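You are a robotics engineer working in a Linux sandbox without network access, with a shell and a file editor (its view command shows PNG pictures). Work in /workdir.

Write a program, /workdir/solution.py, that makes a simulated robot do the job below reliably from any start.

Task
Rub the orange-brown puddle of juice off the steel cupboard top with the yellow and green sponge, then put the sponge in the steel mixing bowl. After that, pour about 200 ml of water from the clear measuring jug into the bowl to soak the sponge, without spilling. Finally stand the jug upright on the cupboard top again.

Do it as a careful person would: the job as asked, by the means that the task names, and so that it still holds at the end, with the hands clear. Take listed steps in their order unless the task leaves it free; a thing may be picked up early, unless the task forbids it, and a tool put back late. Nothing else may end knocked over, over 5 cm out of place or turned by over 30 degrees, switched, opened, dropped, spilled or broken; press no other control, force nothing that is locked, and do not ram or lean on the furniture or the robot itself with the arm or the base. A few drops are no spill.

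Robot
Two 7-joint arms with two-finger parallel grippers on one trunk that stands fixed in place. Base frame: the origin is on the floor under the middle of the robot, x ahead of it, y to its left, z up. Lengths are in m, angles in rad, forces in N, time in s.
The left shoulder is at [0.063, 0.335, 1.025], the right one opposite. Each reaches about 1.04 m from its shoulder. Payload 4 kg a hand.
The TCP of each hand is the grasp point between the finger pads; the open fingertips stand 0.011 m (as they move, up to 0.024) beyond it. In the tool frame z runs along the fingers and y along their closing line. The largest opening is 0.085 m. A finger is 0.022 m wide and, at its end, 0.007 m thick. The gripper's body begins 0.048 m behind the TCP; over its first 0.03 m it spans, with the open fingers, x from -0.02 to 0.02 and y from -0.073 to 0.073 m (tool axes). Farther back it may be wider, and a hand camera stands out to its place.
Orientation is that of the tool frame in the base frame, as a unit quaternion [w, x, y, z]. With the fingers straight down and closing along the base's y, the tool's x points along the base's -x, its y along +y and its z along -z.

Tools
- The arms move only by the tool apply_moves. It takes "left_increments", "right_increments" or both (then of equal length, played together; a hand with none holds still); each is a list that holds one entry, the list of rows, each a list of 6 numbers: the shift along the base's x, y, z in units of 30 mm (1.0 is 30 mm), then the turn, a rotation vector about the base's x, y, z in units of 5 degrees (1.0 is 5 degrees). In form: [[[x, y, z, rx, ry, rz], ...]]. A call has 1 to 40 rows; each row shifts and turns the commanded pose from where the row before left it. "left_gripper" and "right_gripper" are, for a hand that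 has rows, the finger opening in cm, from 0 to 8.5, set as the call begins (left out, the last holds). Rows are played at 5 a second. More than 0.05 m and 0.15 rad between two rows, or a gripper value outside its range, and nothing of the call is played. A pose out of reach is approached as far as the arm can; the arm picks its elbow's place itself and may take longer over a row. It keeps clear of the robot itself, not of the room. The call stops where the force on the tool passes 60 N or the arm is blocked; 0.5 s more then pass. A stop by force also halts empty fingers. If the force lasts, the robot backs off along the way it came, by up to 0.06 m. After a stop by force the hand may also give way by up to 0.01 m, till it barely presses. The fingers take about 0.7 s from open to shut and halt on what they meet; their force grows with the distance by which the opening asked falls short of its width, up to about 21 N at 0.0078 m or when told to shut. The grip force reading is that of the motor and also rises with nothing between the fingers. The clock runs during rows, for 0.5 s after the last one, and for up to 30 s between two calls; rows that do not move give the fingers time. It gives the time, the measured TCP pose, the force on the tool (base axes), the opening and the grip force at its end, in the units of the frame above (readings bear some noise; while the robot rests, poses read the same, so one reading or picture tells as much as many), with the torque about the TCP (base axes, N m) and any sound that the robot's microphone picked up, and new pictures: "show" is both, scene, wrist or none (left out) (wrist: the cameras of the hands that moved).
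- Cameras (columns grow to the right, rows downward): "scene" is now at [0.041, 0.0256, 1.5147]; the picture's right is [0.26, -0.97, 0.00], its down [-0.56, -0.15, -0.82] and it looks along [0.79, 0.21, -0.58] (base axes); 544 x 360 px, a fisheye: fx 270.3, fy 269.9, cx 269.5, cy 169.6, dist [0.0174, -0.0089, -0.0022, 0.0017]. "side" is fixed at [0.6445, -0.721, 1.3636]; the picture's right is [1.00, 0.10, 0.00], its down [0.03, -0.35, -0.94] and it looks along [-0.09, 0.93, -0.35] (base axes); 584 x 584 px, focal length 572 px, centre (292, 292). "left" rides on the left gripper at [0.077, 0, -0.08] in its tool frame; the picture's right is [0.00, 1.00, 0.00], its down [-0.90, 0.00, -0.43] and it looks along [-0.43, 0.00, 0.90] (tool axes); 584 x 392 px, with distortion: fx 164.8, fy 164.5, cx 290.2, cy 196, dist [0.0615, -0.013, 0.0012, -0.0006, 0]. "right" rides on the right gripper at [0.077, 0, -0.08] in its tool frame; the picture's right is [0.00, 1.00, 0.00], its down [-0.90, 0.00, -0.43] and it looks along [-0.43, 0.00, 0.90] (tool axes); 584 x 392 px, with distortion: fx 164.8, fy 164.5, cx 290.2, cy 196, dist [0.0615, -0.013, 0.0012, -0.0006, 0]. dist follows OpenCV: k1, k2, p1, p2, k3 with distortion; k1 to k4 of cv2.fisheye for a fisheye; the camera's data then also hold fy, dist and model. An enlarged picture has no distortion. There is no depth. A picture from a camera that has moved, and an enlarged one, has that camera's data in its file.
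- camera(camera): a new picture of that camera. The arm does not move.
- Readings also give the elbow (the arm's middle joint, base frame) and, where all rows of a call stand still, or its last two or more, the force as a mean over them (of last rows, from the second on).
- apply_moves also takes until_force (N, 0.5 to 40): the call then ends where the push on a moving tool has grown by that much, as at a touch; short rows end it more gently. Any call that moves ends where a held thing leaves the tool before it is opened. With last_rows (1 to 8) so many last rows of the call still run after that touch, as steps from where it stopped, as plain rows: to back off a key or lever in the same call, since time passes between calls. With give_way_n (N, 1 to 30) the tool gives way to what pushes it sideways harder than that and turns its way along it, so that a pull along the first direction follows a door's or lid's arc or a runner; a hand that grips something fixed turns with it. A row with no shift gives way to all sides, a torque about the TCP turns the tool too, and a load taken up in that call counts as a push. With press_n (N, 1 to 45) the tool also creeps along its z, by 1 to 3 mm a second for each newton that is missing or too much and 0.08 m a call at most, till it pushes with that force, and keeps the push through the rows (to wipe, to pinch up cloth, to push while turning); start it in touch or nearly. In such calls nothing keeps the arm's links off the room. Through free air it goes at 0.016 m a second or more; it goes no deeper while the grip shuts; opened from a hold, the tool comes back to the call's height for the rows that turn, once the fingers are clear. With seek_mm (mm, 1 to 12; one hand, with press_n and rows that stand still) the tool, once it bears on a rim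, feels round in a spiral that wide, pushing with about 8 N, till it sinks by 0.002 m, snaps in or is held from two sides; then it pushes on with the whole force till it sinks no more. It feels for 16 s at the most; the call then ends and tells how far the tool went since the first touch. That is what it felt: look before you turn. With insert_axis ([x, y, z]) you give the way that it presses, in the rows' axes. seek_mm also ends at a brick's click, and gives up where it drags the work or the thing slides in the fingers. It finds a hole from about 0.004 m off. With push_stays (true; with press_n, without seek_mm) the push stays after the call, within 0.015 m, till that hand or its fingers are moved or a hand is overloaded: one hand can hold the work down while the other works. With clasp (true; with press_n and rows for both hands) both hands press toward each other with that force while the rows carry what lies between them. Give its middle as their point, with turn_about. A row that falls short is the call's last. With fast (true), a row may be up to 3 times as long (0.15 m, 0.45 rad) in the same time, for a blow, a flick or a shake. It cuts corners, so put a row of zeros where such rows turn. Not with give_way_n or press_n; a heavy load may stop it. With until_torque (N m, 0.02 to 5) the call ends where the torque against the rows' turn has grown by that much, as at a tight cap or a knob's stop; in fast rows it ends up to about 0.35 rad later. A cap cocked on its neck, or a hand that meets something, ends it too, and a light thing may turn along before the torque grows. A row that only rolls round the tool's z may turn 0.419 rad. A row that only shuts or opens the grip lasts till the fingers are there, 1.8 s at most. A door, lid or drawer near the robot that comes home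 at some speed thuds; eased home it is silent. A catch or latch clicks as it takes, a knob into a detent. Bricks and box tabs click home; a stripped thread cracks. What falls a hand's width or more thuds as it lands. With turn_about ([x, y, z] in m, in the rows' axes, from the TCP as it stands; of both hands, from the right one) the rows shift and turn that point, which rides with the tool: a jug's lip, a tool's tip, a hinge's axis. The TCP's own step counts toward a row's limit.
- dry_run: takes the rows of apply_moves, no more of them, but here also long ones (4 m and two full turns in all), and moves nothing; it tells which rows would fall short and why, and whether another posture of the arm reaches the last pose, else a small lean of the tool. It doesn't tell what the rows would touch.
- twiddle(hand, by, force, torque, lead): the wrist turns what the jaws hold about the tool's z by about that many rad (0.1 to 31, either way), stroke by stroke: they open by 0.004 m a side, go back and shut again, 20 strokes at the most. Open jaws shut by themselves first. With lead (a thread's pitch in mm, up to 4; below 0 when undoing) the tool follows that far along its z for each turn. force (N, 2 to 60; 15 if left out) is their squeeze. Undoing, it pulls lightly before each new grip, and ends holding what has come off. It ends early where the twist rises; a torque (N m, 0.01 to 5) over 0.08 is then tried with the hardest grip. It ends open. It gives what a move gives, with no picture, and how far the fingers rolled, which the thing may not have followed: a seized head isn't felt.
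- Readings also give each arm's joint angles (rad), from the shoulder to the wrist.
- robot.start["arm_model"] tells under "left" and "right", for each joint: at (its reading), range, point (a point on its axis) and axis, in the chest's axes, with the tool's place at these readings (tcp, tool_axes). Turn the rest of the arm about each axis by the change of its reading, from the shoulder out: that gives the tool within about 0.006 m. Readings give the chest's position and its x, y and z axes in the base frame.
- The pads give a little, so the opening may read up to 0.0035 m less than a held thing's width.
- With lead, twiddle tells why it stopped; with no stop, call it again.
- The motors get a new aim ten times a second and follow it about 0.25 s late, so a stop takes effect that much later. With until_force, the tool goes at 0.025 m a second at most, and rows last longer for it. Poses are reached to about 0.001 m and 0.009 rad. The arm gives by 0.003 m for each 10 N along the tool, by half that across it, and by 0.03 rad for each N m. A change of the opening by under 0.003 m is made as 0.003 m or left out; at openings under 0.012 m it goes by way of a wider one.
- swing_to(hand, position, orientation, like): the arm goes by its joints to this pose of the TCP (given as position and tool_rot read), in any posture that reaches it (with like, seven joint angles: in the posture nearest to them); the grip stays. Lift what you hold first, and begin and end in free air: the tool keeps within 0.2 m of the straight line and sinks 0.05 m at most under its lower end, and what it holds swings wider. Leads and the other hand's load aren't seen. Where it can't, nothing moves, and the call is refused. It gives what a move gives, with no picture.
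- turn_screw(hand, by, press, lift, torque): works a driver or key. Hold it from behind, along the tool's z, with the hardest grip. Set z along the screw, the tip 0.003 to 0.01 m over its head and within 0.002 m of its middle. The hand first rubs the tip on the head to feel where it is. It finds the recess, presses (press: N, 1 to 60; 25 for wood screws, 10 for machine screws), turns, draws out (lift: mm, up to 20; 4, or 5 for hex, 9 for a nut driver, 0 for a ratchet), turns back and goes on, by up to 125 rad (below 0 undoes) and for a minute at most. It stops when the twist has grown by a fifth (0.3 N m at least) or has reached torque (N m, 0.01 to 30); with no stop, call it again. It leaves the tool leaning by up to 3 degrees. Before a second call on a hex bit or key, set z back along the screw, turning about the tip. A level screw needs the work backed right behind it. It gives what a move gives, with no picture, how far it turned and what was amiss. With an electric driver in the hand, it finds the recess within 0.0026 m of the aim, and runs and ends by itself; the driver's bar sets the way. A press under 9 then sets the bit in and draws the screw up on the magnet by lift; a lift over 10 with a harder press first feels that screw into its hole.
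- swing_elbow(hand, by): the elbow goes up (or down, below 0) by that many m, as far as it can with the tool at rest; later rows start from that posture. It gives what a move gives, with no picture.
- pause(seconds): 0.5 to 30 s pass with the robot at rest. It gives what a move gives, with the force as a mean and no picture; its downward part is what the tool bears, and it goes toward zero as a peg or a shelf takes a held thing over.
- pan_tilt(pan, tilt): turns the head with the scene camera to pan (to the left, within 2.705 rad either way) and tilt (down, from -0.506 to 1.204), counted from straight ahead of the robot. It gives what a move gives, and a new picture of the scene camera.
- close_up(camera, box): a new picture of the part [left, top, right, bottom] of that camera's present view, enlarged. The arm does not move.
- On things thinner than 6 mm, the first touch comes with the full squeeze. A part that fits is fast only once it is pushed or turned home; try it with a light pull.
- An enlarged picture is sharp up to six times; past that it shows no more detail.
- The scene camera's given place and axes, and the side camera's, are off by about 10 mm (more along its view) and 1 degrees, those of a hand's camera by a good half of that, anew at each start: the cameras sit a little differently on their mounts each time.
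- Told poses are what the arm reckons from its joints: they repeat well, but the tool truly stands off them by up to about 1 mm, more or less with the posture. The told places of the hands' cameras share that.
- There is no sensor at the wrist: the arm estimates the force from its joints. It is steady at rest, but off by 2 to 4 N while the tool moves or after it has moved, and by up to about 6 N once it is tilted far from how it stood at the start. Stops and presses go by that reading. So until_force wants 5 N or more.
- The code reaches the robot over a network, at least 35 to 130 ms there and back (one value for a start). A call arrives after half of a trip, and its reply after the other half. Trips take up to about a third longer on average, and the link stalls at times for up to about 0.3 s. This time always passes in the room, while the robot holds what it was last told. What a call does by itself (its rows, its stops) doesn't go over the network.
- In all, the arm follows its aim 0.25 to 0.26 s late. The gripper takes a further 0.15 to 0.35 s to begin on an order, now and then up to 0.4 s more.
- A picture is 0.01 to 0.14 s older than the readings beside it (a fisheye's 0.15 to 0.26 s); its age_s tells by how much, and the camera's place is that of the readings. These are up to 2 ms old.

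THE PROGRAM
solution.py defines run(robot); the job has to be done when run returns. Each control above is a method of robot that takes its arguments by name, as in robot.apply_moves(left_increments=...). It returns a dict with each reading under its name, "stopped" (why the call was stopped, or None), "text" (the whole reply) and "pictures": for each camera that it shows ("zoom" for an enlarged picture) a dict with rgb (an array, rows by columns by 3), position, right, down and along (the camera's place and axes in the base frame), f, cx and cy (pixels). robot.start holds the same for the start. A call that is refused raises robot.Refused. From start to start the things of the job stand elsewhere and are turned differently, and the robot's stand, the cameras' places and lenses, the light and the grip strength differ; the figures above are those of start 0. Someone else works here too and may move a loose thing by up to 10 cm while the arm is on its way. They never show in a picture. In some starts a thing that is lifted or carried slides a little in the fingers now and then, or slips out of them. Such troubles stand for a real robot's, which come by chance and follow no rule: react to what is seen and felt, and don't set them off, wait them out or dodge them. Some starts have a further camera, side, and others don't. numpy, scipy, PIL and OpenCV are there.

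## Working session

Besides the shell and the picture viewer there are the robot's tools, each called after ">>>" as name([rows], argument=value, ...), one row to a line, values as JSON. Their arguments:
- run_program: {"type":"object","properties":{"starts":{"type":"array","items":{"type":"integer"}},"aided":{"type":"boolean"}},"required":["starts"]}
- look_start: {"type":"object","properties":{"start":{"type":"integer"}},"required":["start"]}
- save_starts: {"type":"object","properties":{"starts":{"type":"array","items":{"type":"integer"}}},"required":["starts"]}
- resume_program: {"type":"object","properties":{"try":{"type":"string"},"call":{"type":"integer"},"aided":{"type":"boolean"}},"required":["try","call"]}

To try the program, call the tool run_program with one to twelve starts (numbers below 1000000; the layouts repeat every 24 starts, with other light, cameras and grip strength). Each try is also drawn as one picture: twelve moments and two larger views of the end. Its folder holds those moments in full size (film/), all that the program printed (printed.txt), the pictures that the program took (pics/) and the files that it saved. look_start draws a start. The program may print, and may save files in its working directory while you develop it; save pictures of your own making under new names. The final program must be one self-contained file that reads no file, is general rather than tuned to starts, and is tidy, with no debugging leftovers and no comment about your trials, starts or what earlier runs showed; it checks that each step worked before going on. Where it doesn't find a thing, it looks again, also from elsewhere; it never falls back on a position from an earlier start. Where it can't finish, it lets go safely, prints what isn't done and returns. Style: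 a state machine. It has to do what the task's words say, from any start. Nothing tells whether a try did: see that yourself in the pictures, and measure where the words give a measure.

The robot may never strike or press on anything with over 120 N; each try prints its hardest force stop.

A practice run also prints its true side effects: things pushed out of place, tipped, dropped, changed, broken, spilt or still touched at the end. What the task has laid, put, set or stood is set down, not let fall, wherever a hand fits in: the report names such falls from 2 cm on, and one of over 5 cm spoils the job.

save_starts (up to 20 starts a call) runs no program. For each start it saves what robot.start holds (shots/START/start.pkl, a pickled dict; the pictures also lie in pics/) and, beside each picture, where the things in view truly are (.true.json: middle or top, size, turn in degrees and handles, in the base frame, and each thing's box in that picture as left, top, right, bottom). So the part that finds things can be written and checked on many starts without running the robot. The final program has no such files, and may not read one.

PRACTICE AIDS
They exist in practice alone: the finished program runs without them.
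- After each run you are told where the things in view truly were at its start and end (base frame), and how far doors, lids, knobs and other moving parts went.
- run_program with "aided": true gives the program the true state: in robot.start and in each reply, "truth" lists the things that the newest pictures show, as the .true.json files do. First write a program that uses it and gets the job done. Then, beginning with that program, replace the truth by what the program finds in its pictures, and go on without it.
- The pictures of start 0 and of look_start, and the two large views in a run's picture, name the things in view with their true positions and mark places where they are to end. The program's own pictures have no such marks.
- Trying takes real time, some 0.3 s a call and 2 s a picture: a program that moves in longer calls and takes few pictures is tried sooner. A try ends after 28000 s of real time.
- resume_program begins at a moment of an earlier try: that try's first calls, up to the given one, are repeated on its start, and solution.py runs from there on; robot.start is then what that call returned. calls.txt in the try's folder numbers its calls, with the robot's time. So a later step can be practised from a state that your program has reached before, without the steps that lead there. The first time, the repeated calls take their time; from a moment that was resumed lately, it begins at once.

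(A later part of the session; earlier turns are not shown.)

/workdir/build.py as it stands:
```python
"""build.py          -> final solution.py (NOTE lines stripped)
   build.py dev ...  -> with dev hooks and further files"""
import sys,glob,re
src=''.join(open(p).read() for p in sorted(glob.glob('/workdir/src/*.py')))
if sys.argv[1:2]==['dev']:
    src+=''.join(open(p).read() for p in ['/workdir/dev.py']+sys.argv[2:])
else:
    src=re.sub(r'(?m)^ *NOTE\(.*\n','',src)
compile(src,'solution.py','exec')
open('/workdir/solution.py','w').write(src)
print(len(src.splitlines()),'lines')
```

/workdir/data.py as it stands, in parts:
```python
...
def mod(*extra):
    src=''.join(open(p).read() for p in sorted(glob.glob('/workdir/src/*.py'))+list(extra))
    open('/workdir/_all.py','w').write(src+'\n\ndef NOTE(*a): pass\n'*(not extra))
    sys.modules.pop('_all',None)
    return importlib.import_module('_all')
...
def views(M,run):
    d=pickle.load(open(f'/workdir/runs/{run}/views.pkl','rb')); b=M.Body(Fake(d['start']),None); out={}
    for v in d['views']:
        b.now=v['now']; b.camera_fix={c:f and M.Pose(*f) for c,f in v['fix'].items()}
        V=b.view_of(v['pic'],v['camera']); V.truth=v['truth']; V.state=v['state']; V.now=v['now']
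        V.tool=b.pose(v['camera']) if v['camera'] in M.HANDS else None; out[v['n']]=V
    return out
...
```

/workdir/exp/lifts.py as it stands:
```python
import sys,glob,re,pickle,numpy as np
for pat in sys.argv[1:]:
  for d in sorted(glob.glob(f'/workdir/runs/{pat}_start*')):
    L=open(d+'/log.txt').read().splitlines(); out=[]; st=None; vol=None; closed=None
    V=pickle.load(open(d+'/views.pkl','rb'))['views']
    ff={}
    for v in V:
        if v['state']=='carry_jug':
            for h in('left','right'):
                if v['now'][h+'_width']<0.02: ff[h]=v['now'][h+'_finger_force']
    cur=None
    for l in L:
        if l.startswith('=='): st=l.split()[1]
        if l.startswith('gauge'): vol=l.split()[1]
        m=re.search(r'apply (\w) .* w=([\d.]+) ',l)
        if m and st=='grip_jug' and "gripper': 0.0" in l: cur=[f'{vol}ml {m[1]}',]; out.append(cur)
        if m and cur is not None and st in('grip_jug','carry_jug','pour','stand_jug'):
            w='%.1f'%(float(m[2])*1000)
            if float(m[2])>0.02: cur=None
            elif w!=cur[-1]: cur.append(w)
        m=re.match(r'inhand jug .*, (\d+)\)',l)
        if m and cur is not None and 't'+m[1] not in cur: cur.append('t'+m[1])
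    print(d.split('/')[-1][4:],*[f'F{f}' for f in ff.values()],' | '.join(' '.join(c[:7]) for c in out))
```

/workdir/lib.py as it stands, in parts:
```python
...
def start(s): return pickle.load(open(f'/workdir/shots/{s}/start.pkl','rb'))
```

View /workdir/runs/043_start974314/film.png

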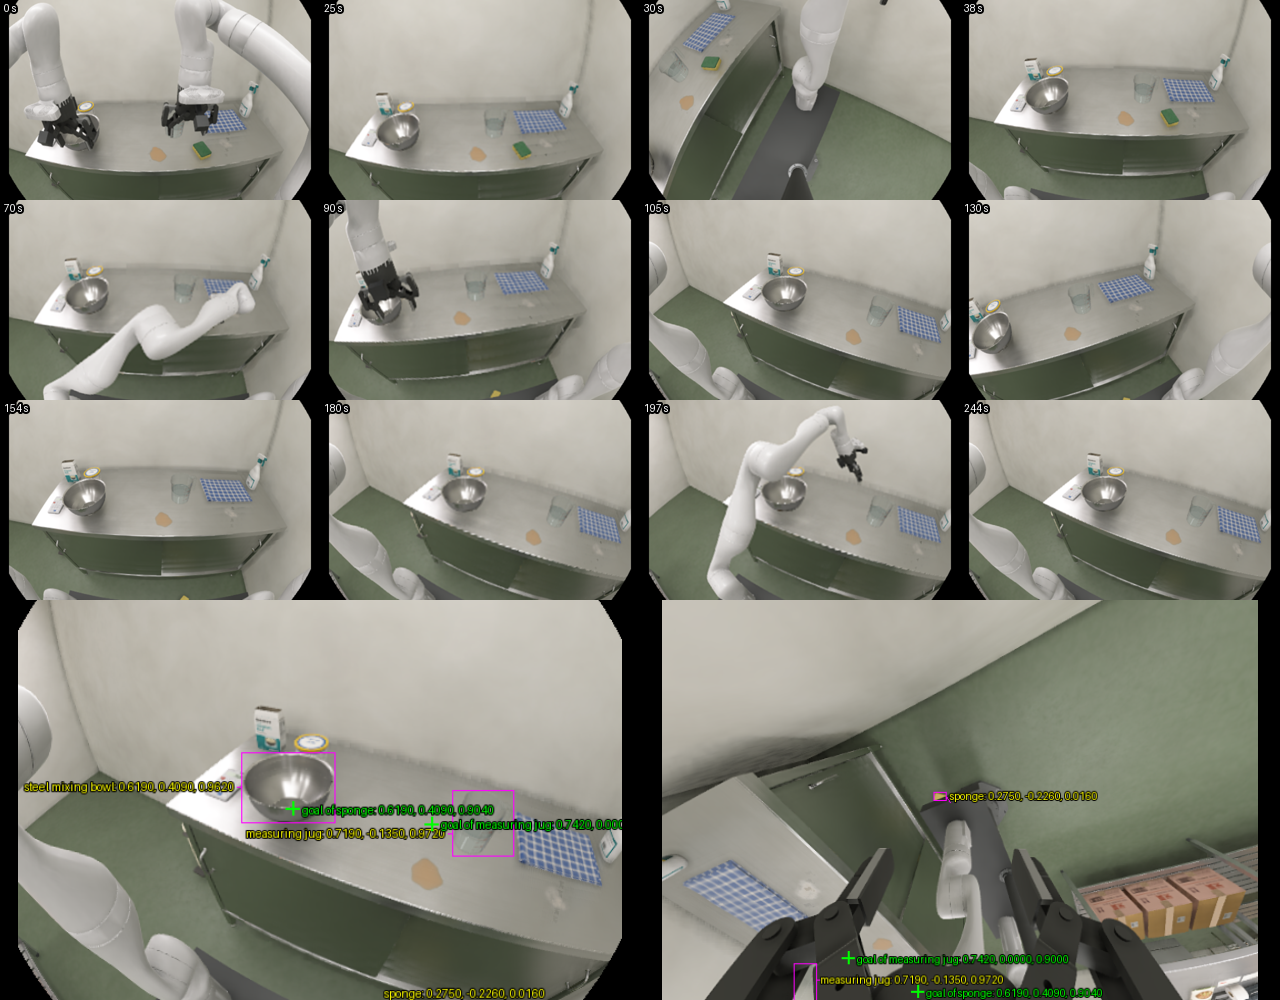

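```bash
cd /workdir && ls runs/043_start974314 runs/043_start974314/pics runs/043_start974314/film | head -120 | tr '\n' ' '; cut -c1-200 runs/043_start974314/calls.txt | sed -n 1,60p
```

```text
runs/043_start974314: calls.txt film film.png pics printed.txt solution.py  runs/043_start974314/film: 00_0s.png 01_25s.png 02_30s.png 03_38s.png 04_70s.png 05_90s.png 06_105s.png 07_130s.png 08_154s.png 09_180s.png 10_197s.png 11_244s.png  runs/043_start974314/pics: 000_left.json 000_left.png 000_right.json 000_right.png 000_scene.json 000_scene.png 000_side.json 000_side.png 014_scene.json 014_scene.png 015_scene.json 015_scene.png 016_scene.json 016_scene.png 017_scene.json 017_scene.png 018_scene.json 018_scene.png 019_scene.json 019_scene.png 020_scene.json 020_scene.png 021_scene.json 021_scene.png 022_zoom.json 022_zoom.png 029_left.json 029_left.png 032_left.json 032_left.png 038_scene.json 038_scene.png 039_scene.json 039_scene.png 040_zoom.json 040_zoom.png 052_scene.json 052_scene.png 053_zoom.json 053_zoom.png 054_scene.json 054_scene.png 055_scene.json 055_scene.png 060_left.json 060_left.png 065_scene.json 065_scene.png 066_zoom.json 066_zoom.png 067_scene.json 067_scene.png 068_scene.json 068_scene.png 073_left.json 073_left.png 078_scene.json 078_scene.png 079_zoom.json 079_zoom.png 080_scene.json 080_scene.png 081_scene.json 081_scene.png 086_left.json 086_left.png 092_scene.json 092_scene.png 093_zoom.json 093_zoom.png 094_scene.json 094_scene.png 095_scene.json 095_scene.png 100_left.json 100_left.png 108_right.json 108_right.png 116_left.json 116_left.png 1 3.3 s swing_to
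2 5.8 s swing_to
3 8.5 s swing_to
4 11.6 s swing_to
5 14.3 s swing_to
6 15.5 s swing_to
7 18.4 s swing_to
8 21.6 s swing_to
9 24.7 s swing_to
10 25.8 s pan_tilt
11 27.2 s pan_tilt
12 28.8 s pan_tilt
13 30.3 s pan_tilt
14 32.8 s pan_tilt
15 34.3 s pan_tilt
16 36.3 s pan_tilt
17 37.6 s pan_tilt
18 38.0 s close_up
19 50.7 s swing_to
20 54.8 s swing_to
21 59.0 s swing_to
22 61.7 s swing_to
23 61.7 s camera
24 64.8 s apply_moves
25 64.9 s camera
26 67.2 s apply_moves
27 70.3 s apply_moves
28 73.7 s apply_moves
29 75.2 s apply_moves
30 76.6 s pan_tilt
31 78.2 s pan_tilt
32 78.3 s close_up
33 81.3 s apply_moves
34 84.1 s apply_moves
35 85.8 s apply_moves
36 87.2 s apply_moves
37 90.0 s swing_to
38 92.9 s swing_to
39 96.1 s swing_to
40 99.0 s swing_to
41 100.1 s pan_tilt
42 100.6 s close_up
43 103.0 s pan_tilt
44 105.0 s pan_tilt
45 109.1 s swing_to
46 113.0 s swing_to
47 115.0 s swing_to
48 115.1 s camera
49 117.8 s swing_to
50 121.6 s swing_to
51 125.4 s swing_to
52 126.8 s pan_tilt
53 127.2 s close_up
54 129.7 s pan_tilt
55 131.8 s pan_tilt
56 135.9 s swing_to
57 139.9 s swing_to
58 141.9 s swing_to
59 142.0 s camera
60 144.9 s swing_to
```

```bash
cd /workdir && python - <<'EOF'
import cv2,numpy as np
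d='runs/043_start974314/pics/'
ims=[cv2.resize(cv2.imread(d+n+'.png'),(584,392)) for n in ('029_left','032_left','038_scene','039_scene','040_zoom','052_scene')]
cv2.imwrite('v/a.png',np.vstack([np.hstack(ims[:2]),np.hstack(ims[2:4]),np.hstack(ims[4:])]))
EOF
cat runs/043_start974314/pics/032_left.json | head -c 900; ls runs/043_start974314/film
```

```text
{"position": [0.5393, -0.2499, 1.085], "right": [0.0927, -0.9957, 0.0016], "down": [-0.9924, -0.0925, -0.0811], "along": [0.0809, 0.006, -0.9967], "f": 164.8, "cx": 290.2, "cy": 196.0, "fy": 164.5, "dist": [0.0615, -0.013, 0.0012, -0.0006, 0], "model": "radial", "age_s": 0.05}00_0s.png
01_25s.png
02_30s.png
03_38s.png
04_70s.png
05_90s.png
06_105s.png
07_130s.png
08_154s.png
09_180s.png
10_197s.png
11_244s.png
```

View /workdir/v/a.png

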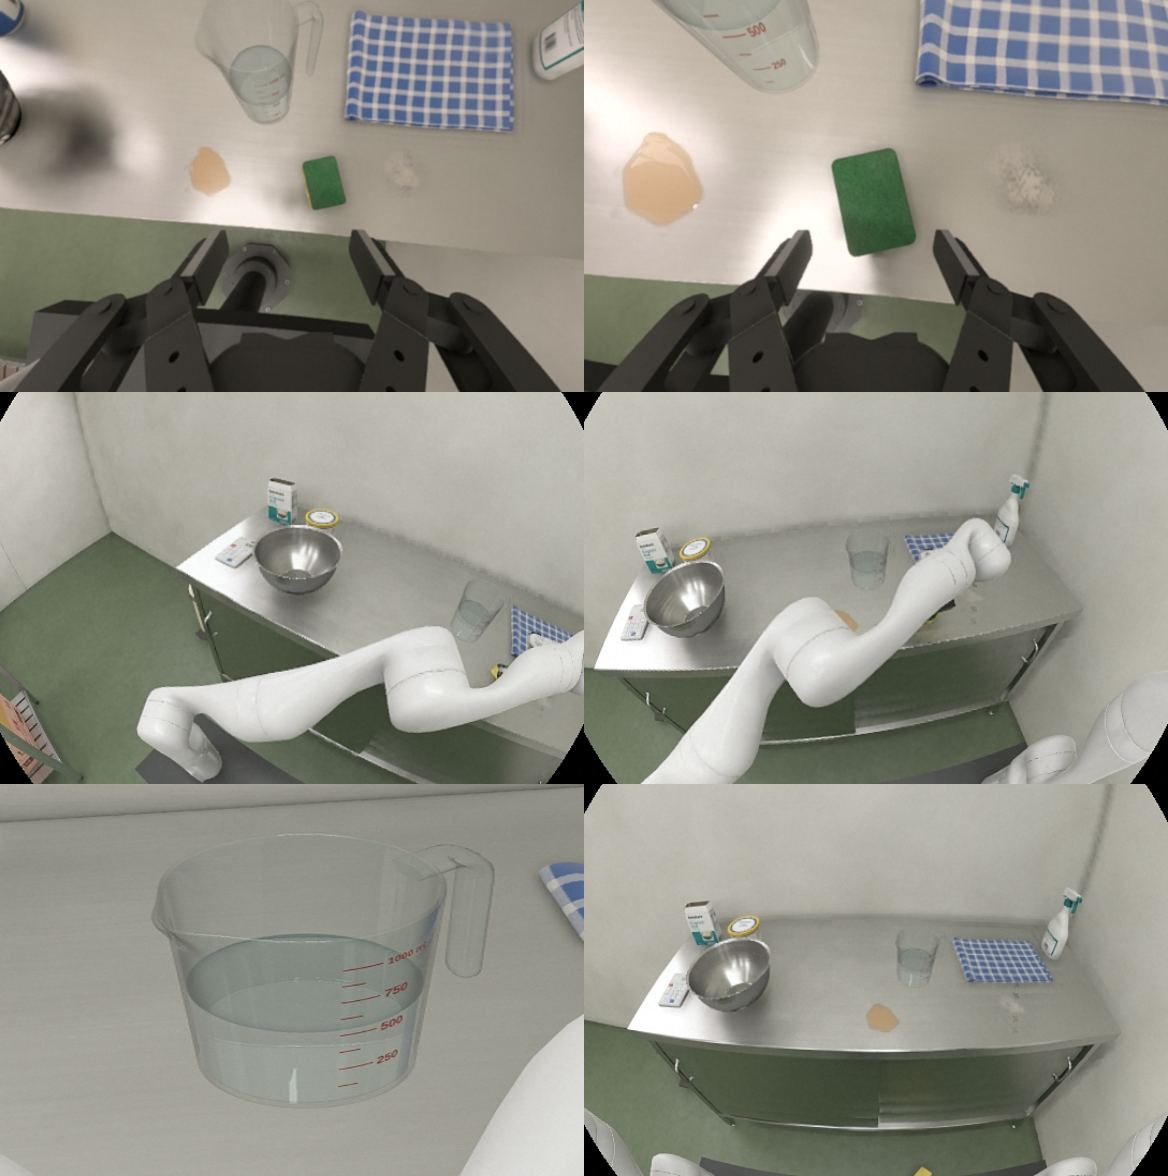

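```bash
cd /workdir && cp solution.py final_043.py && python build.py dev
```

```text
1935 lines
```

>>> run_program(starts=[974314,614941], aided=true)

```text
start 974314: the program ran to its end; ended at 474 s after 181 calls; force stops 0; side effects: none; picture: runs/044_start974314/film.png
truly, at the start (base frame, m): sponge middle [0.547, -0.25, 0.916]; measuring jug middle [0.719, -0.135, 0.972], turned -62.0 degrees; steel mixing bowl middle [0.619, 0.409, 0.962], turned 98.0 degrees; steel cupboard top top [0.742, 0.0, 0.9], turned -90.0 degrees
truly, at the end (base frame, m): sponge middle [0.633, 0.411, 0.923]; measuring jug middle [0.692, -0.125, 0.972], turned -82.0 degrees; steel mixing bowl middle [0.619, 0.409, 0.962], turned 98.0 degrees; steel cupboard top top [0.742, 0.0, 0.9], turned -90.0 degrees
truly, parts that move: right steel cupboard sliding door slides from 0 (shut) to 640 (open) mm: 0 at the start, 0 to 0 on the way, 0 at the end; left steel cupboard sliding door slides from 0 (shut) to 640 (open) mm: 0 at the start, 0 to 0 on the way, 0 at the end
Poured about 242 ml.

start 614941: the program ran to its end; ended at 521 s after 218 calls; force stops 0; side effects: none; picture: runs/044_start614941/film.png
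truly, at the start (base frame, m): sponge middle [0.664, -0.197, 0.916]; bowl top [0.628, 0.191, 0.904], turned 34.0 degrees; measuring jug middle [0.928, -0.262, 0.972], turned -166.0 degrees; steel mixing bowl middle [0.628, 0.191, 0.962], turned 34.0 degrees; steel cupboard top top [0.792, -0.05, 0.9], turned -90.0 degrees
truly, at the end (base frame, m): sponge middle [0.637, 0.2, 0.923]; bowl top [0.628, 0.191, 0.904], turned 34.0 degrees; measuring jug middle [0.786, -0.265, 0.972], turned -127.0 degrees; steel mixing bowl middle [0.628, 0.191, 0.962], turned 34.0 degrees; steel cupboard top top [0.792, -0.05, 0.9], turned -90.0 degrees
truly, parts that move: left steel cupboard sliding door slides from 0 (shut) to 640 (open) mm: 0 at the start, 0 to 0 on the way, 0 at the end; spray bottle trigger turns from 0 (shut) to 20 (open) degrees: -0 at the start, -0 to -0 on the way, -0 at the end
grip_jug: the jug is not before the hand
grip_jug: the jug is not before the hand
Poured about 194 ml.
```

```bash
cd /workdir && python brief.py 044; python exp/late.py 044; python exp/lifts.py 044; awk '/== grip_sponge/{p=1} /== check_top/{exit} p' runs/044_start974314/log.txt | cut -c1-210; grep '^gauge\|^pour\|^jug' runs/044_start974314/log.txt | cut -c1-200
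```

```text
044_start614941 S fs g g W c st S fj fr TURN S fj G G cj P sj G REC S fj G G cj P sj G REC S fj G G cj P sj G cj P sj G S fin
     gauge 543 547 460 468 415 418 371 353 | tilt 55.69>55.60 56.98>56.70 59.23>59.20 59.66>59.28 | left [] 1.0
     ! grip_jug: the jug is not before the hand x2
     sponge in hand [-7  0 15]
044_start974314 S fs g g W c st S fj fr TURN S fj G G cj P sj G G cj P sj G cj P sj G cj P sj G S fin
     gauge 509 516 374 374 363 345 274 | tilt 56.9>57.04 59.16>59.04 60.16>60.16 60.78>61.05 | left [] 1.0
     sponge in hand [-6  1 19]
044_start614941 r +2.21 ( 87 w10.4) | +1.62 ( 53 w10.4) | +2.43 ( 47 w10.4) | +1.80 ( 18 w10.4)
044_start974314 l +0.39 (142 w10.1) | +1.96 ( 11 w10.4) | +2.36 ( 18 w10.8) | +0.30 ( 71 w10.1)
mean 1.63 sd 0.79 within 0.80 ml/deg 25.644267167761424
start614941 F36.1 547ml r 11.2 10.9 t22 10.9 10.4 10.9 | 468ml r 10.4 t22 10.4 10.0 9.5 18.4 | 418ml r 10.9 t22 10.4 10.0 18.4 | 371ml r 10.4 t21 10.4 10.0 18.4
start974314 F28.9 516ml l 10.8 10.1 t22 10.1 10.4 10.1 | 374ml l 10.8 t22 10.4 10.8 18.0 | 363ml l 11.2 10.8 t22 10.8 18.0 | 345ml l 10.8 10.1 t23 10.1 18.4
== grip_sponge  t=61 call=22
   #23 picture camera left
sponge left fit 0.94 at [ 0.545 -0.251  0.9  ] yaw -163 size [0.09  0.06  0.032] err [-2.3 -1. ]
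   #24 64.3 apply l n=6  p=[ 0.514 -0.254  0.977] w=0.0853 F=[ 2. -1.  2.] q=[ 1.11  0.99  0.02  0.61  0.48  1.35 -1.25] 
== grip_sponge  t=64 call=24
   #25 picture camera left
sponge left fit 0.97 at [ 0.546 -0.25   0.9  ] yaw -162 size [0.09  0.06  0.032] err [-0.7  0.2]
   #26 66.7 apply l n=2  p=[ 0.515 -0.253  0.979] w=0.0853 F=[ 2. -0.  0.] q=[ 1.11  1.01  0.02  0.57  0.48  1.38 -1.24] 
   #27 69.9 apply l n=13 {'until_force': 12} p=[ 0.546 -0.25   0.923] w=0.0853 F=[ 0. -2.  2.] q=[ 1.07  1.06  0.03  0.62  0.48  1.25 -1.26] 
   #28 73.2 apply l n=7 {'left_gripper': 0.0} p=[ 0.546 -0.251  0.93 ] w=0.0209 F=[ 1. -0.  6.] q=[ 1.07  1.06  0.03  0.62  0.48  1.26 -1.25] 
   truth: sponge [0.55, -0.251, 0.917] -> [0.551, -0.249, 0.938] yaw None
   #29 74.8 apply l n=5  p=[ 0.546 -0.249  0.957] w=0.0205 F=[ 2.  1. -1.] q=[ 1.07  1.07  0.03  0.51  0.46  1.37 -1.21] 
== go_on  t=75 call=29
== wipe  t=75 call=29
inhand sponge [-5.5  0.7 19.1] 
   #30 picture pan_tilt 
bowl scene [0.621 0.412 0.9  ] fit 0.72 seen 9.00 err [2.  3.3]
bowl scene [0.621 0.412 0.9  ] fit 0.72 seen 2809.00 err [2.  3.3]
inhand sponge [-5.4  0.7 19.1] 
   #31 picture pan_tilt 
   #32 picture close_up scene
jug scene [ 0.712 -0.123  0.901] yaw 118.3 tilt 0.2 fit 0.61 level 0.0688 (523 ml) wfit 0.81 | moved [-1.8  0.5  0.7] [-0.1 -0.1  0.2] | err handle [ 0.8 -0.2  0.4] centre [-0.2 -0.7  0.6] yaw 0.3 truetilt 0
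   truth: sponge [0.551, -0.249, 0.938] -> [0.511, -0.086, 0.953] yaw None
   #33 80.3 apply l n=6  p=[ 0.506 -0.084  0.973] w=0.0205 F=[ 2. -1.  1.] q=[ 0.85  0.5  -0.07  1.58  0.53  0.7  -0.98] 
   truth: sponge [0.511, -0.086, 0.953] -> [0.513, -0.086, 0.92] yaw None
   #34 81.3 apply l n=2  p=[ 0.507 -0.084  0.938] w=0.0205 F=[ 1. -1.  4.] q=[ 0.88  0.55 -0.03  1.62  0.56  0.62 -1.04] 
   #35 83.0 apply l n=6 {'press_n': 8.0} p=[ 0.507 -0.084  0.934] w=0.0205 F=[ 1. -1.  6.] q=[ 0.88  0.56 -0.02  1.63  0.57  0.61 -1.05] 
   truth: sponge [0.512, -0.086, 0.918] -> [0.568, 0.037, 0.917] yaw None
   #36 91.5 apply l n=40 {'press_n': 8.0} p=[0.562 0.039 0.93 ] w=0.0209 F=[2. 3. 9.] q=[ 0.59  0.48 -0.04  1.8   0.52  0.42 -0.8 ] 
   truth: sponge [0.568, 0.037, 0.917] -> [0.573, -0.094, 0.917] yaw None
   #37 100.1 apply l n=40 {'press_n': 8.0} p=[ 0.568 -0.091  0.93 ] w=0.0209 F=[-1. -3.  8.] q=[ 0.81  0.65 -0.    1.48  0.48  0.61 -0.89] 
   #38 105.2 apply l n=23 {'press_n': 8.0} p=[ 0.567 -0.097  0.93 ] w=0.0209 F=[2. 3. 7.] q=[ 0.84  0.66  0.02  1.45  0.47  0.63 -0.89] 
   truth: sponge [0.573, -0.099, 0.917] -> [0.569, -0.103, 0.948] yaw None
   #39 106.3 apply l n=3  p=[ 0.564 -0.101  0.967] w=0.0205 F=[ 1. -0.  0.] q=[ 0.81  0.62 -0.03  1.39  0.42  0.74 -0.82] 
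jug scene [ 0.714 -0.123  0.9  ] yaw 118.2 tilt 0.3 fit 0.64 level 0.0681 (517 ml) wfit 0.80 | err handle [ 2.  -0.7  0. ] centre [ 1.2 -1.2 -0. ] yaw 0.2 truetilt 0
jug scene [ 0.712 -0.123  0.901] yaw 118.3 tilt 0.2 fit 0.61 level 0.0688 (523 ml) wfit 0.81 | moved [-1.8  0.5  0.7] [-0.1 -0.1  0.2] | err handle [ 0.8 -0.2  0.4] centre [-0.2 -0.7  0.6] yaw 0.3 tru
jug scene [ 0.713 -0.123  0.9  ] yaw 118.3 tilt 0.3 fit 0.64 level 0.0680 (516 ml) wfit 0.80 | err handle [ 1.8 -0.7  0.2] centre [ 1.  -1.2  0.1] yaw 0.3 truetilt 0
jug right [ 0.714 -0.124  0.898] yaw 117.7 tilt 0.6 fit 0.71 level 0.0145 (74 ml) wfit 0.83 | moved [ 0.7 -0.3 -1.6] [ 0.6  0.1 -0.5] | err handle [ 2.8 -0.9 -1.4] centre [ 2.5 -1.1 -1.6] yaw -0.3 tru
jug scene [ 0.691 -0.118  0.899] yaw 91.3 tilt 0.4 fit 0.66 level 0.0683 (519 ml) wfit 0.81 | err handle [ 3.8 -1.5 -1.4] centre [ 2.  -1.5 -1.1] yaw 1.3 truetilt 0
jug left [ 0.688 -0.114  0.897] yaw 89.6 tilt 0.2 fit 0.66 level 0.0671 (509 ml) wfit 0.81 | moved [-3.1  3.9 -3. ] [ 0.2 -0.  -1.7] | err handle [-1.5  2.6 -3. ] centre [-1.   2.6 -3. ] yaw -0.4 true
gauge 509 ml wfit 0.81
jug left [ 0.689 -0.113  0.897] yaw 89.5 tilt 0.2 fit 0.66 level 0.0679 (516 ml) wfit 0.78 | moved [ 1.4  0.4 -3. ] [ 0.2 -0.1 -0.1] | err handle [-0.3  2.9 -3.2] centre [ 0.3  2.9 -3. ] yaw -0.5 true
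gauge 516 ml wfit 0.78
pour 515.526 515.526 135.0 0.5 56.9
jug left [ 0.695 -0.113  0.897] yaw 94.6 tilt 0.2 fit 0.67 level 0.0513 (374 ml) wfit 0.76 | moved [ 5.7  0.5 -3.1] [ 0.1 -0.2  5. ] | err handle [ 1.6  3.6 -3.4] centre [ 1.2  3.3 -3.2] yaw -0.4 true
gauge 374 ml wfit 0.76
jug left [ 0.694 -0.113  0.897] yaw 93.9 tilt 0.2 fit 0.65 level 0.0512 (374 ml) wfit 0.75 | moved [-0.5 -0.  -3.1] [ 0.2 -0.1 -0.7] | err handle [ 0.1  3.5 -3.4] centre [ 0.7  3.3 -3.2] yaw -1.1 true
gauge 374 ml wfit 0.75
pour 515.526 373.822 194.0 0.419 59.168
jug left [ 0.693 -0.111  0.897] yaw 94.2 tilt 0.2 fit 0.65 level 0.0500 (363 ml) wfit 0.73 | moved [-1.3  2.1 -3.1] [ 0.2 -0.1  0.3] | err handle [-0.6  2.7 -3.3] centre [ 0.5  2.5 -3.1] yaw -0.8 true
gauge 363 ml wfit 0.73
pour 515.526 362.991 194.0 1.414 60.164
jug left [ 0.691 -0.109  0.897] yaw 95.4 tilt 0.2 fit 0.65 level 0.0478 (345 ml) wfit 0.73 | moved [-2.1  2.1 -3.1] [ 0.2 -0.1  1.2] | err handle [ 0.4  3.1 -3.3] centre [ 0.7  2.7 -3.2] yaw -0.6 true
gauge 345 ml wfit 0.73
pour 515.526 345.242 194.0 2.038 60.788
jug left [ 0.69  -0.108  0.897] yaw 98.2 tilt 0.2 fit 0.65 level 0.0392 (274 ml) wfit 0.65 | moved [-0.7  1.1 -3.1] [ 0.1 -0.1  2.7] | err handle [-0.   2.7 -3.3] centre [ 0.6  2.9 -3.1] yaw 0.2 truet
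gauge 274 ml wfit 0.65
jug scene [ 0.694 -0.112  0.897] yaw 99.0 tilt 0.4 fit 0.67 level 0.0399 (279 ml) wfit 0.80 | err handle [ 4.7 -2.1 -3.5] centre [ 4.3 -2.  -3. ] yaw 1.0 truetilt 0
```

```bash
cd /workdir && grep '^==\|^gauge\|^pour\|^jug' runs/044_start614941/log.txt | grep -v go_on | cut -c1-190 | sed -n '14,70p'
```

```text
jug scene [ 0.943 -0.262  0.904] yaw 13.8 tilt 0.8 fit 0.68 level 0.0699 (533 ml) wfit 0.74 | err handle [-0.3 -3.1  2.8] centre [-0.5 -3.1  3.9] yaw -0.2 truetilt 0
== fetch_jug  t=127 call=54
== fetch_rim  t=127 call=54
== turn_jug  t=149 call=59
jug right [ 0.944 -0.26   0.9  ] yaw 13.4 tilt 0.3 fit 0.55 level 0.0701 (535 ml) wfit 0.72 | moved [ 1.3  2.2 -0.2] [-0.1 -0.3 -0.4] | err handle [ 1.6 -0.4 -0.7] centre [ 1.5 -0.9 -0.3] ya
== survey  t=169 call=67
jug scene [ 0.829 -0.27   0.902] yaw 40.3 tilt 0.4 fit 0.56 level 0.0700 (534 ml) wfit 0.75 | err handle [ 2.9 -5.1  1.6] centre [ 1.9 -4.3  2.2] yaw 1.3 truetilt 0
== fetch_jug  t=182 call=73
== grip_jug  t=199 call=78
jug right [ 0.83  -0.268  0.9  ] yaw 40.0 tilt 0.3 fit 0.49 level 0.0710 (543 ml) wfit 0.69 | moved [ 0.2  1.6 -0.3] [-0.3  0.1 -0.3] | err handle [ 3.2 -2.5 -0.1] centre [ 2.4 -2.1 -0.3] ya
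gauge 543 ml wfit 0.69
== grip_jug  t=201 call=81
jug right [ 0.829 -0.267  0.899] yaw 40.7 tilt 0.1 fit 0.41 level 0.0715 (547 ml) wfit 0.65 | moved [-0.7  1.2 -1.1] [-0.   0.1  0.6] | err handle [ 3.4 -2.4 -0.8] centre [ 2.1 -1.2 -1. ] ya
gauge 547 ml wfit 0.65
== carry_jug  t=218 call=89
== pour  t=224 call=92
pour 547.063 547.063 135.0 0.5 55.69
== stand_jug  t=239 call=96
== grip_jug  t=258 call=102
jug right [ 0.83  -0.263  0.899] yaw 43.1 tilt 0.1 fit 0.38 level 0.0622 (467 ml) wfit 0.63 | moved [ 1.1  4.  -0.8] [-0.1  0.1  2.4] | err handle [ 3.1 -2.3 -0.6] centre [ 1.6 -1.7 -0.7] ya
jug right [ 0.832 -0.263  0.898] yaw -131.7 tilt 0.5 fit 0.35 level 0.0617 (462 ml) wfit 0.66 | err handle [136.5 133.   -2.1] centre [23.3 19.2 -1.6] yaw -173.7 truetilt 0
jug right [ 0.981 -0.209  0.9  ] yaw -23.0 tilt 0.2 fit 0.11 level 0.0428 (303 ml) wfit 0.22 | err handle [136.3 152.7  -0.4] centre [150.   67.5  -0.3] yaw -65.0 truetilt 0
jug right [ 1.017 -0.378  0.9  ] yaw -2.9 tilt 0.6 fit 0.05 level 0.0238 (149 ml) wfit 0.22 | err handle [164.6 -48.6  -0.1] centre [ 184.5 -106.6    0.3] yaw -44.9 truetilt 0
== recover  t=258 call=107
== survey  t=263 call=109
jug scene [ 0.832 -0.266  0.901] yaw 43.8 tilt 0.4 fit 0.54 level 0.0606 (453 ml) wfit 0.73 | err handle [ 5.4 -6.7  0.5] centre [ 3.2 -5.4  1.1] yaw 1.8 truetilt 0
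== fetch_jug  t=278 call=115
== grip_jug  t=293 call=119
jug right [ 0.831 -0.264  0.9  ] yaw 42.1 tilt 0.3 fit 0.45 level 0.0614 (460 ml) wfit 0.70 | moved [-1.2  2.1 -0.2] [-0.3  0.1 -1.7] | err handle [ 2.6 -2.  -0.1] centre [ 2.  -2.4 -0.2] ya
gauge 460 ml wfit 0.70
== grip_jug  t=295 call=122
jug right [ 0.83  -0.263  0.899] yaw 43.4 tilt 0.2 fit 0.40 level 0.0623 (468 ml) wfit 0.69 | moved [-0.9  1.  -1. ] [-0.1  0.2  1.3] | err handle [ 3.4 -2.7 -0.7] centre [ 1.5 -1.7 -0.9] ya
jug right [ 0.83  -0.263  0.899] yaw 43.6 tilt 0.1 fit 0.42 level 0.0623 (468 ml) wfit 0.68 | err handle [ 3.7 -3.  -0.7] centre [ 1.6 -1.9 -0.8] yaw 1.6 truetilt 0
gauge 468 ml wfit 0.68
== carry_jug  t=312 call=131
== pour  t=318 call=134
pour 547.063 467.581 135.0 1.798 56.988
== stand_jug  t=333 call=138
== grip_jug  t=351 call=144
jug right [ 0.831 -0.26   0.899] yaw 47.6 tilt 0.2 fit 0.38 level 0.0571 (423 ml) wfit 0.64 | moved [ 1.   2.9 -0.7] [-0.1  0.2  4.1] | err handle [ 2.5 -2.6 -0.3] centre [ 1.4 -1.5 -0.7] ya
jug right [ 0.832 -0.261  0.899] yaw -129.1 tilt 0.9 fit 0.33 level 0.0568 (421 ml) wfit 0.67 | err handle [126.9 140.7  -2.6] centre [21.4 20.5 -1.5] yaw -176.1 truetilt 0
jug right [ 1.023 -0.3    0.9  ] yaw 9.5 tilt 0.2 fit 0.02 level 0.0689 (524 ml) wfit 0.27 | err handle [164.3  11.2  -0.5] centre [188.3 -33.6  -0.3] yaw -37.5 truetilt 0
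jug right [ 0.77  -0.285  0.907] yaw -115.9 tilt 0.4 fit 0.17 level 0.0107 (44 ml) wfit 0.23 | err handle [ 46.9 127.7   6.4] centre [-43.1  -2.3   7. ] yaw -162.9 truetilt 0
== recover  t=351 call=149
== survey  t=356 call=151
jug scene [ 0.836 -0.264  0.898] yaw 48.9 tilt 0.4 fit 0.56 level 0.0562 (416 ml) wfit 0.75 | err handle [ 9.1 -8.6 -2.5] centre [ 6.7 -6.2 -2.1] yaw 1.9 truetilt 0
== fetch_jug  t=371 call=157
== grip_jug  t=386 call=161
jug right [ 0.832 -0.261  0.9  ] yaw 47.6 tilt 0.3 fit 0.42 level 0.0561 (415 ml) wfit 0.70 | moved [-4.4  2.7 -0.2] [-0.3  0.1 -1.3] | err handle [ 2.9 -3.5  0. ] centre [ 1.8 -2.4 -0.1] ya
gauge 415 ml wfit 0.70
== grip_jug  t=388 call=164
jug right [ 0.831 -0.26   0.899] yaw 47.7 tilt 0.3 fit 0.40 level 0.0570 (423 ml) wfit 0.66 | moved [-0.5  1.3 -0.6] [-0.2  0.2  0.1] | err handle [ 2.7 -2.3 -0.2] centre [ 1.6 -1.1 -0.5] ya
jug right [ 0.831 -0.26   0.9  ] yaw 47.5 tilt 0.4 fit 0.42 level 0.0565 (418 ml) wfit 0.70 | err handle [ 2.2 -2.2  0.2] centre [ 1.3 -1.3 -0.1] yaw 0.5 truetilt 0
gauge 418 ml wfit 0.70
== carry_jug  t=406 call=173
== pour  t=412 call=176
pour 547.063 417.927 194.0 1.753 59.23
```

```bash
cd /workdir && cat > /tmp/v.py <<'EOF'
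import sys; sys.path.insert(0,'/workdir')
import data,cv2,numpy as np
M=data.mod()
V=data.views(M,'044_start614941')
ks=[k for k,v in V.items() if v.state=='grip_jug' and v.camera=='right']
print([(k,V[k].rgb.shape) for k in ks][:8])
ims=[cv2.resize(V[k].rgb,(640,int(640*V[k].height/V[k].width))) for k in (103,104)]
h=max(i.shape[0] for i in ims)
cv2.imwrite('/workdir/v/a.png',np.hstack([np.pad(i,((0,h-i.shape[0]),(0,0),(0,0))) for i in ims])[...,::-1])
EOF
python /tmp/v.py; head -c 1500 exp/hold3.py; ls -la exp/h*.py
```

```text
[(79, (392, 584, 3)), (80, (391, 584, 3)), (82, (392, 584, 3)), (83, (391, 584, 3)), (103, (392, 584, 3)), (104, (391, 584, 3)), (105, (391, 584, 3)), (106, (391, 584, 3))]

def run(robot):
    b = Body(robot, World()); hand = min(HANDS, key=b.width)
    for pitch, z, back, tip in TRIALS:
        try:
            jug = _truth_jug(b, hand)
            hold = min(_holds(pitch, back, z), key=lambda h: b.pose(hand).angle_to(jug * h)); g = jug * hold
            print('--- pitch', pitch, 'z', z, 'back', back, 'tip', tip)
            b.move(hand, [g.back(0.07)], step=0.015, rest=1)
            b.move(hand, [g.back(0.014 - back)], step=0.005); b.grip(hand, 0.018)
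            b.move(hand, [g], step=0.004)
            b.grip(hand, SHUT); _report(b, hand, hold, 'closed')
            def tipped(a): return jug * Pose([0.051, 0, 0], turn([0, a * DEG, 0])) * Pose([-0.051, 0, 0]) * hold
            way = [tipped(a) for a in np.linspace(0, tip, 6)]
            if tip: b.move(hand, way[1:], step=0.008, spin=0.04); _report(b, hand, hold, 'tipped')
            up = way[-1].shifted(UP * 0.06)
            b.move(hand, [up], step=0.01, rest=3); _report(b, hand, hold, 'lifted')
            for amp in JOLTS:
                rows = [[0, 0, s * amp / 0.03, 0, 0, 0] for s in (1, 1, -1, -1, 1, 1, -1, -1)] + [[0] * 6] * 2
                st = b.play(hand, rows, fast=True); _report(b, hand, hold, 'jolt %.0f' % (amp * 1000))
                if st: print(st); return
            b.move(hand, [way[-1].shifted(UP * 0.02)], step=0.01); b.feel_down(hand, way[-1], 6)
            b.move(hand, way[::-1], step=0.008, spin=0.04); _report(b, hand, hold, 'down'); b.grip(hand, 0.018)
     -rw-r--r-- 1 agent agent 1029 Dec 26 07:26 exp/h1.py
-rw-r--r-- 1 agent agent 2218 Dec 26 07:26 exp/h2.py
-rw-r--r-- 1 agent agent  713 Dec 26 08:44 exp/hold0.py
-rw-r--r-- 1 agent agent  457 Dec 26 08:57 exp/hold1.py
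-rw-r--r-- 1 agent agent 1827 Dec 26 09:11 exp/hold2.py
-rw-r--r-- 1 agent agent 1796 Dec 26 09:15 exp/hold3.py
```

View /workdir/v/a.png

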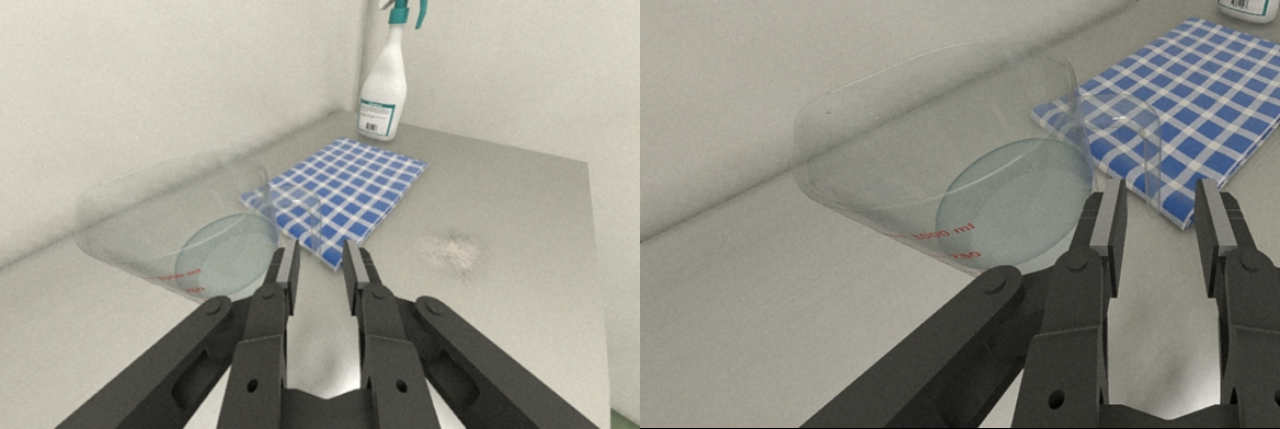

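```bash
cd /workdir && cat > solution.py <<'EOF'
def run(robot):
    print(robot.start["text"][:1200])
    r = robot.camera(camera="left")
    r = robot.camera(camera="side")
    print([(t["name"], t.get("centre")) for t in r.get("truth", [])])
    r = robot.pan_tilt(pan=-0.3, tilt=1.0)
    print([(t["name"], t.get("centre")) for t in r.get("truth", [])])
EOF
```

```text
(no output)
```

>>> resume_program(try="043_start974314", call=33, aided=true)

```text
start 974314: the program ran to its end; ended at 83 s after 3 calls; force stops 0; side effects: sponge is still touched; picture: runs/045_start974314/film.png
truly, at the start (base frame, m): sponge middle [0.547, -0.25, 0.916]; measuring jug middle [0.719, -0.135, 0.972], turned -62.0 degrees; steel mixing bowl middle [0.619, 0.409, 0.962], turned 98.0 degrees; steel cupboard top top [0.742, 0.0, 0.9], turned -90.0 degrees
truly, at the end (base frame, m): sponge middle [0.509, -0.068, 0.938]; measuring jug middle [0.719, -0.135, 0.972], turned -62.0 degrees; steel mixing bowl middle [0.619, 0.409, 0.962], turned 98.0 degrees; steel cupboard top top [0.742, 0.0, 0.9], turned -90.0 degrees
truly, parts that move: right steel cupboard sliding door slides from 0 (shut) to 640 (open) mm: 0 at the start, 0 to 0 on the way, 0 at the end
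time_s: 81.3
left_position: [0.5065, -0.0836, 0.9718]
left_tool_rot: [0.032, 0.958, -0.123, 0.256]
left_contact_force: [2.0, -2.1, 1.1]
left_ft_torque: [0.41, 0.58, 0.27]
left_width: 0.0
left_finger_force: 21.2
left_joint angles: [0.859, 0.508, -0.061, 1.571, 0.536, 0.705, -0.998]
left_elbow: [0.1979, 0.1789, 1.393]
right_position: [-0.071, -0.622, 1.2345]
right_tool_rot: [0.001, 0.97, 0.242, -0.002]
right_contact_force: [0.2, -0.5, 0.7]
right_ft_torque: [0.03, -0.02, 0.07]
right_width: 0.0853
right_finger_force: 0.0
right_joint angles: [-1.909, 0.045, 0.093, 1.206, -0.003, 1.887, 2.491]
right_elbow: [0.048, -0.3472, 1.4448]
left joints allow a turn about the tool's z of: [4.538, -3.316]
chest position: [0.0, -0.0001, 1.025]
chest axes: [[1.0, 0.0, 0.0], [0.0, 1.0, 0.0], [0.0, 0.0, 1.0]]
head pan, tilt: [-0.169, 0.717]
[('sponge', [0.509, -0.068, 0.938]), ('measuring jug', [0.719, -0.135, 0.972]), ('steel mixing bowl', [0.619, 0.409, 0.962]), ('steel cupboard top', None)]
[('sponge', [0.509, -0.068, 0.938]), ('measuring jug', [0.719, -0.135, 0.972]), ('steel mixing bowl', [0.619, 0.409, 0.962]), ('steel cupboard top', None)]
```

```bash
cd /workdir && ls runs/045_start974314/pics | grep png; python - <<'EOF'
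import cv2,numpy as np,glob
d='runs/045_start974314/pics/'
fs=sorted(glob.glob(d+'*_left.png'))[-1:]+sorted(glob.glob(d+'*_side.png'))[-1:]
ims=[cv2.imread(f) for f in fs]
ims[1]=cv2.resize(ims[1][190:386,100:392],(584,392)) if 0 else ims[1]
h=max(i.shape[0] for i in ims)
cv2.imwrite('v/a.png',np.hstack([np.pad(i,((0,h-i.shape[0]),(0,0),(0,0))) for i in ims]))
EOF
```

```text
046_left.png
047_side.png
048_scene.png
```

View /workdir/v/a.png

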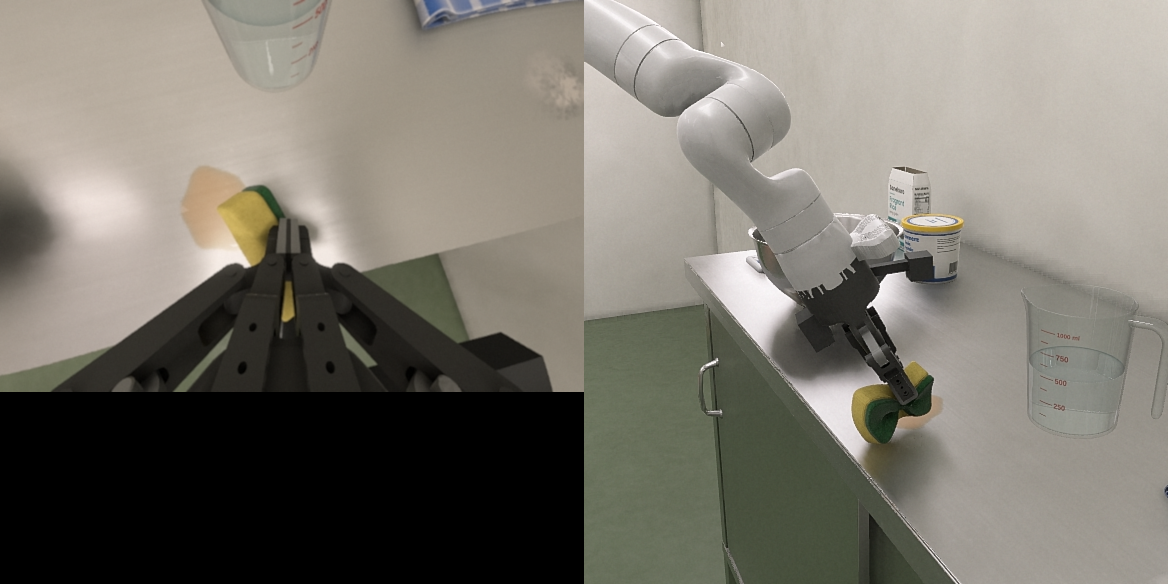

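>>> resume_program(try="043_start974314", call=34, aided=true)

```text
start 974314: the program ran to its end; ended at 85 s after 3 calls; force stops 0; side effects: sponge is still touched; picture: runs/046_start974314/film.png
truly, at the start (base frame, m): sponge middle [0.547, -0.25, 0.916]; measuring jug middle [0.719, -0.135, 0.972], turned -62.0 degrees; steel mixing bowl middle [0.619, 0.409, 0.962], turned 98.0 degrees; steel cupboard top top [0.742, 0.0, 0.9], turned -90.0 degrees
truly, at the end (base frame, m): sponge middle [0.514, -0.024, 0.95]; measuring jug middle [0.719, -0.135, 0.972], turned -62.0 degrees; steel mixing bowl middle [0.619, 0.409, 0.962], turned 98.0 degrees; steel cupboard top top [0.742, 0.0, 0.9], turned -90.0 degrees
time_s: 84.1
left_position: [0.5065, -0.0838, 0.9715]
left_tool_rot: [0.03, 0.958, -0.126, 0.255]
left_contact_force: [2.4, -1.4, 1.0]
left_mean force: [2.28, -1.35, 0.87]
left_ft_torque: [0.24, 0.17, 0.23]
left_width: 0.0853
left_finger_force: 0.0
left_joint angles: [0.859, 0.51, -0.063, 1.567, 0.536, 0.712, -0.993]
left_elbow: [0.1978, 0.1779, 1.3919]
right_position: [-0.0708, -0.6219, 1.2346]
right_tool_rot: [0.001, 0.97, 0.242, -0.002]
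right_contact_force: [0.2, -0.4, 0.7]
right_mean force: [0.2, -0.48, 0.67]
right_ft_torque: [0.03, 0.0, 0.06]
right_width: 0.0853
right_finger_force: 0.0
right_joint angles: [-1.909, 0.045, 0.093, 1.206, -0.003, 1.887, 2.491]
right_elbow: [0.048, -0.3469, 1.445]
left joints allow a turn about the tool's z of: [4.538, -3.316]
chest position: [0.0, -0.0001, 1.025]
chest axes: [[1.0, 0.0, 0.0], [0.0, 1.0, 0.0], [0.0, 0.0, 1.0]]
head pan, tilt: [-0.169, 0.717]
[('sponge', [0.514, -0.024, 0.95]), ('measuring jug', [0.719, -0.135, 0.972]), ('steel mixing bowl', [0.619, 0.409, 0.962]), ('steel cupboard top', None)]
[('sponge', [0.514, -0.024, 0.95]), ('measuring jug', [0.719, -0.135, 0.972]), ('steel mixing bowl', [0.619, 0.409, 0.962]), ('steel cupboard top', None)]
```

```bash
cd /workdir && python - <<'EOF'
import cv2,numpy as np,glob
d='runs/046_start974314/pics/'
fs=sorted(glob.glob(d+'*_left.png'))[-1:]+sorted(glob.glob(d+'*_side.png'))[-1:]
ims=[cv2.imread(f) for f in fs]
ims[1]=cv2.resize(ims[1][280:476,170:462],(584,392))
cv2.imwrite('v/a.png',np.hstack(ims))
EOF
```

```text
(no output)
```

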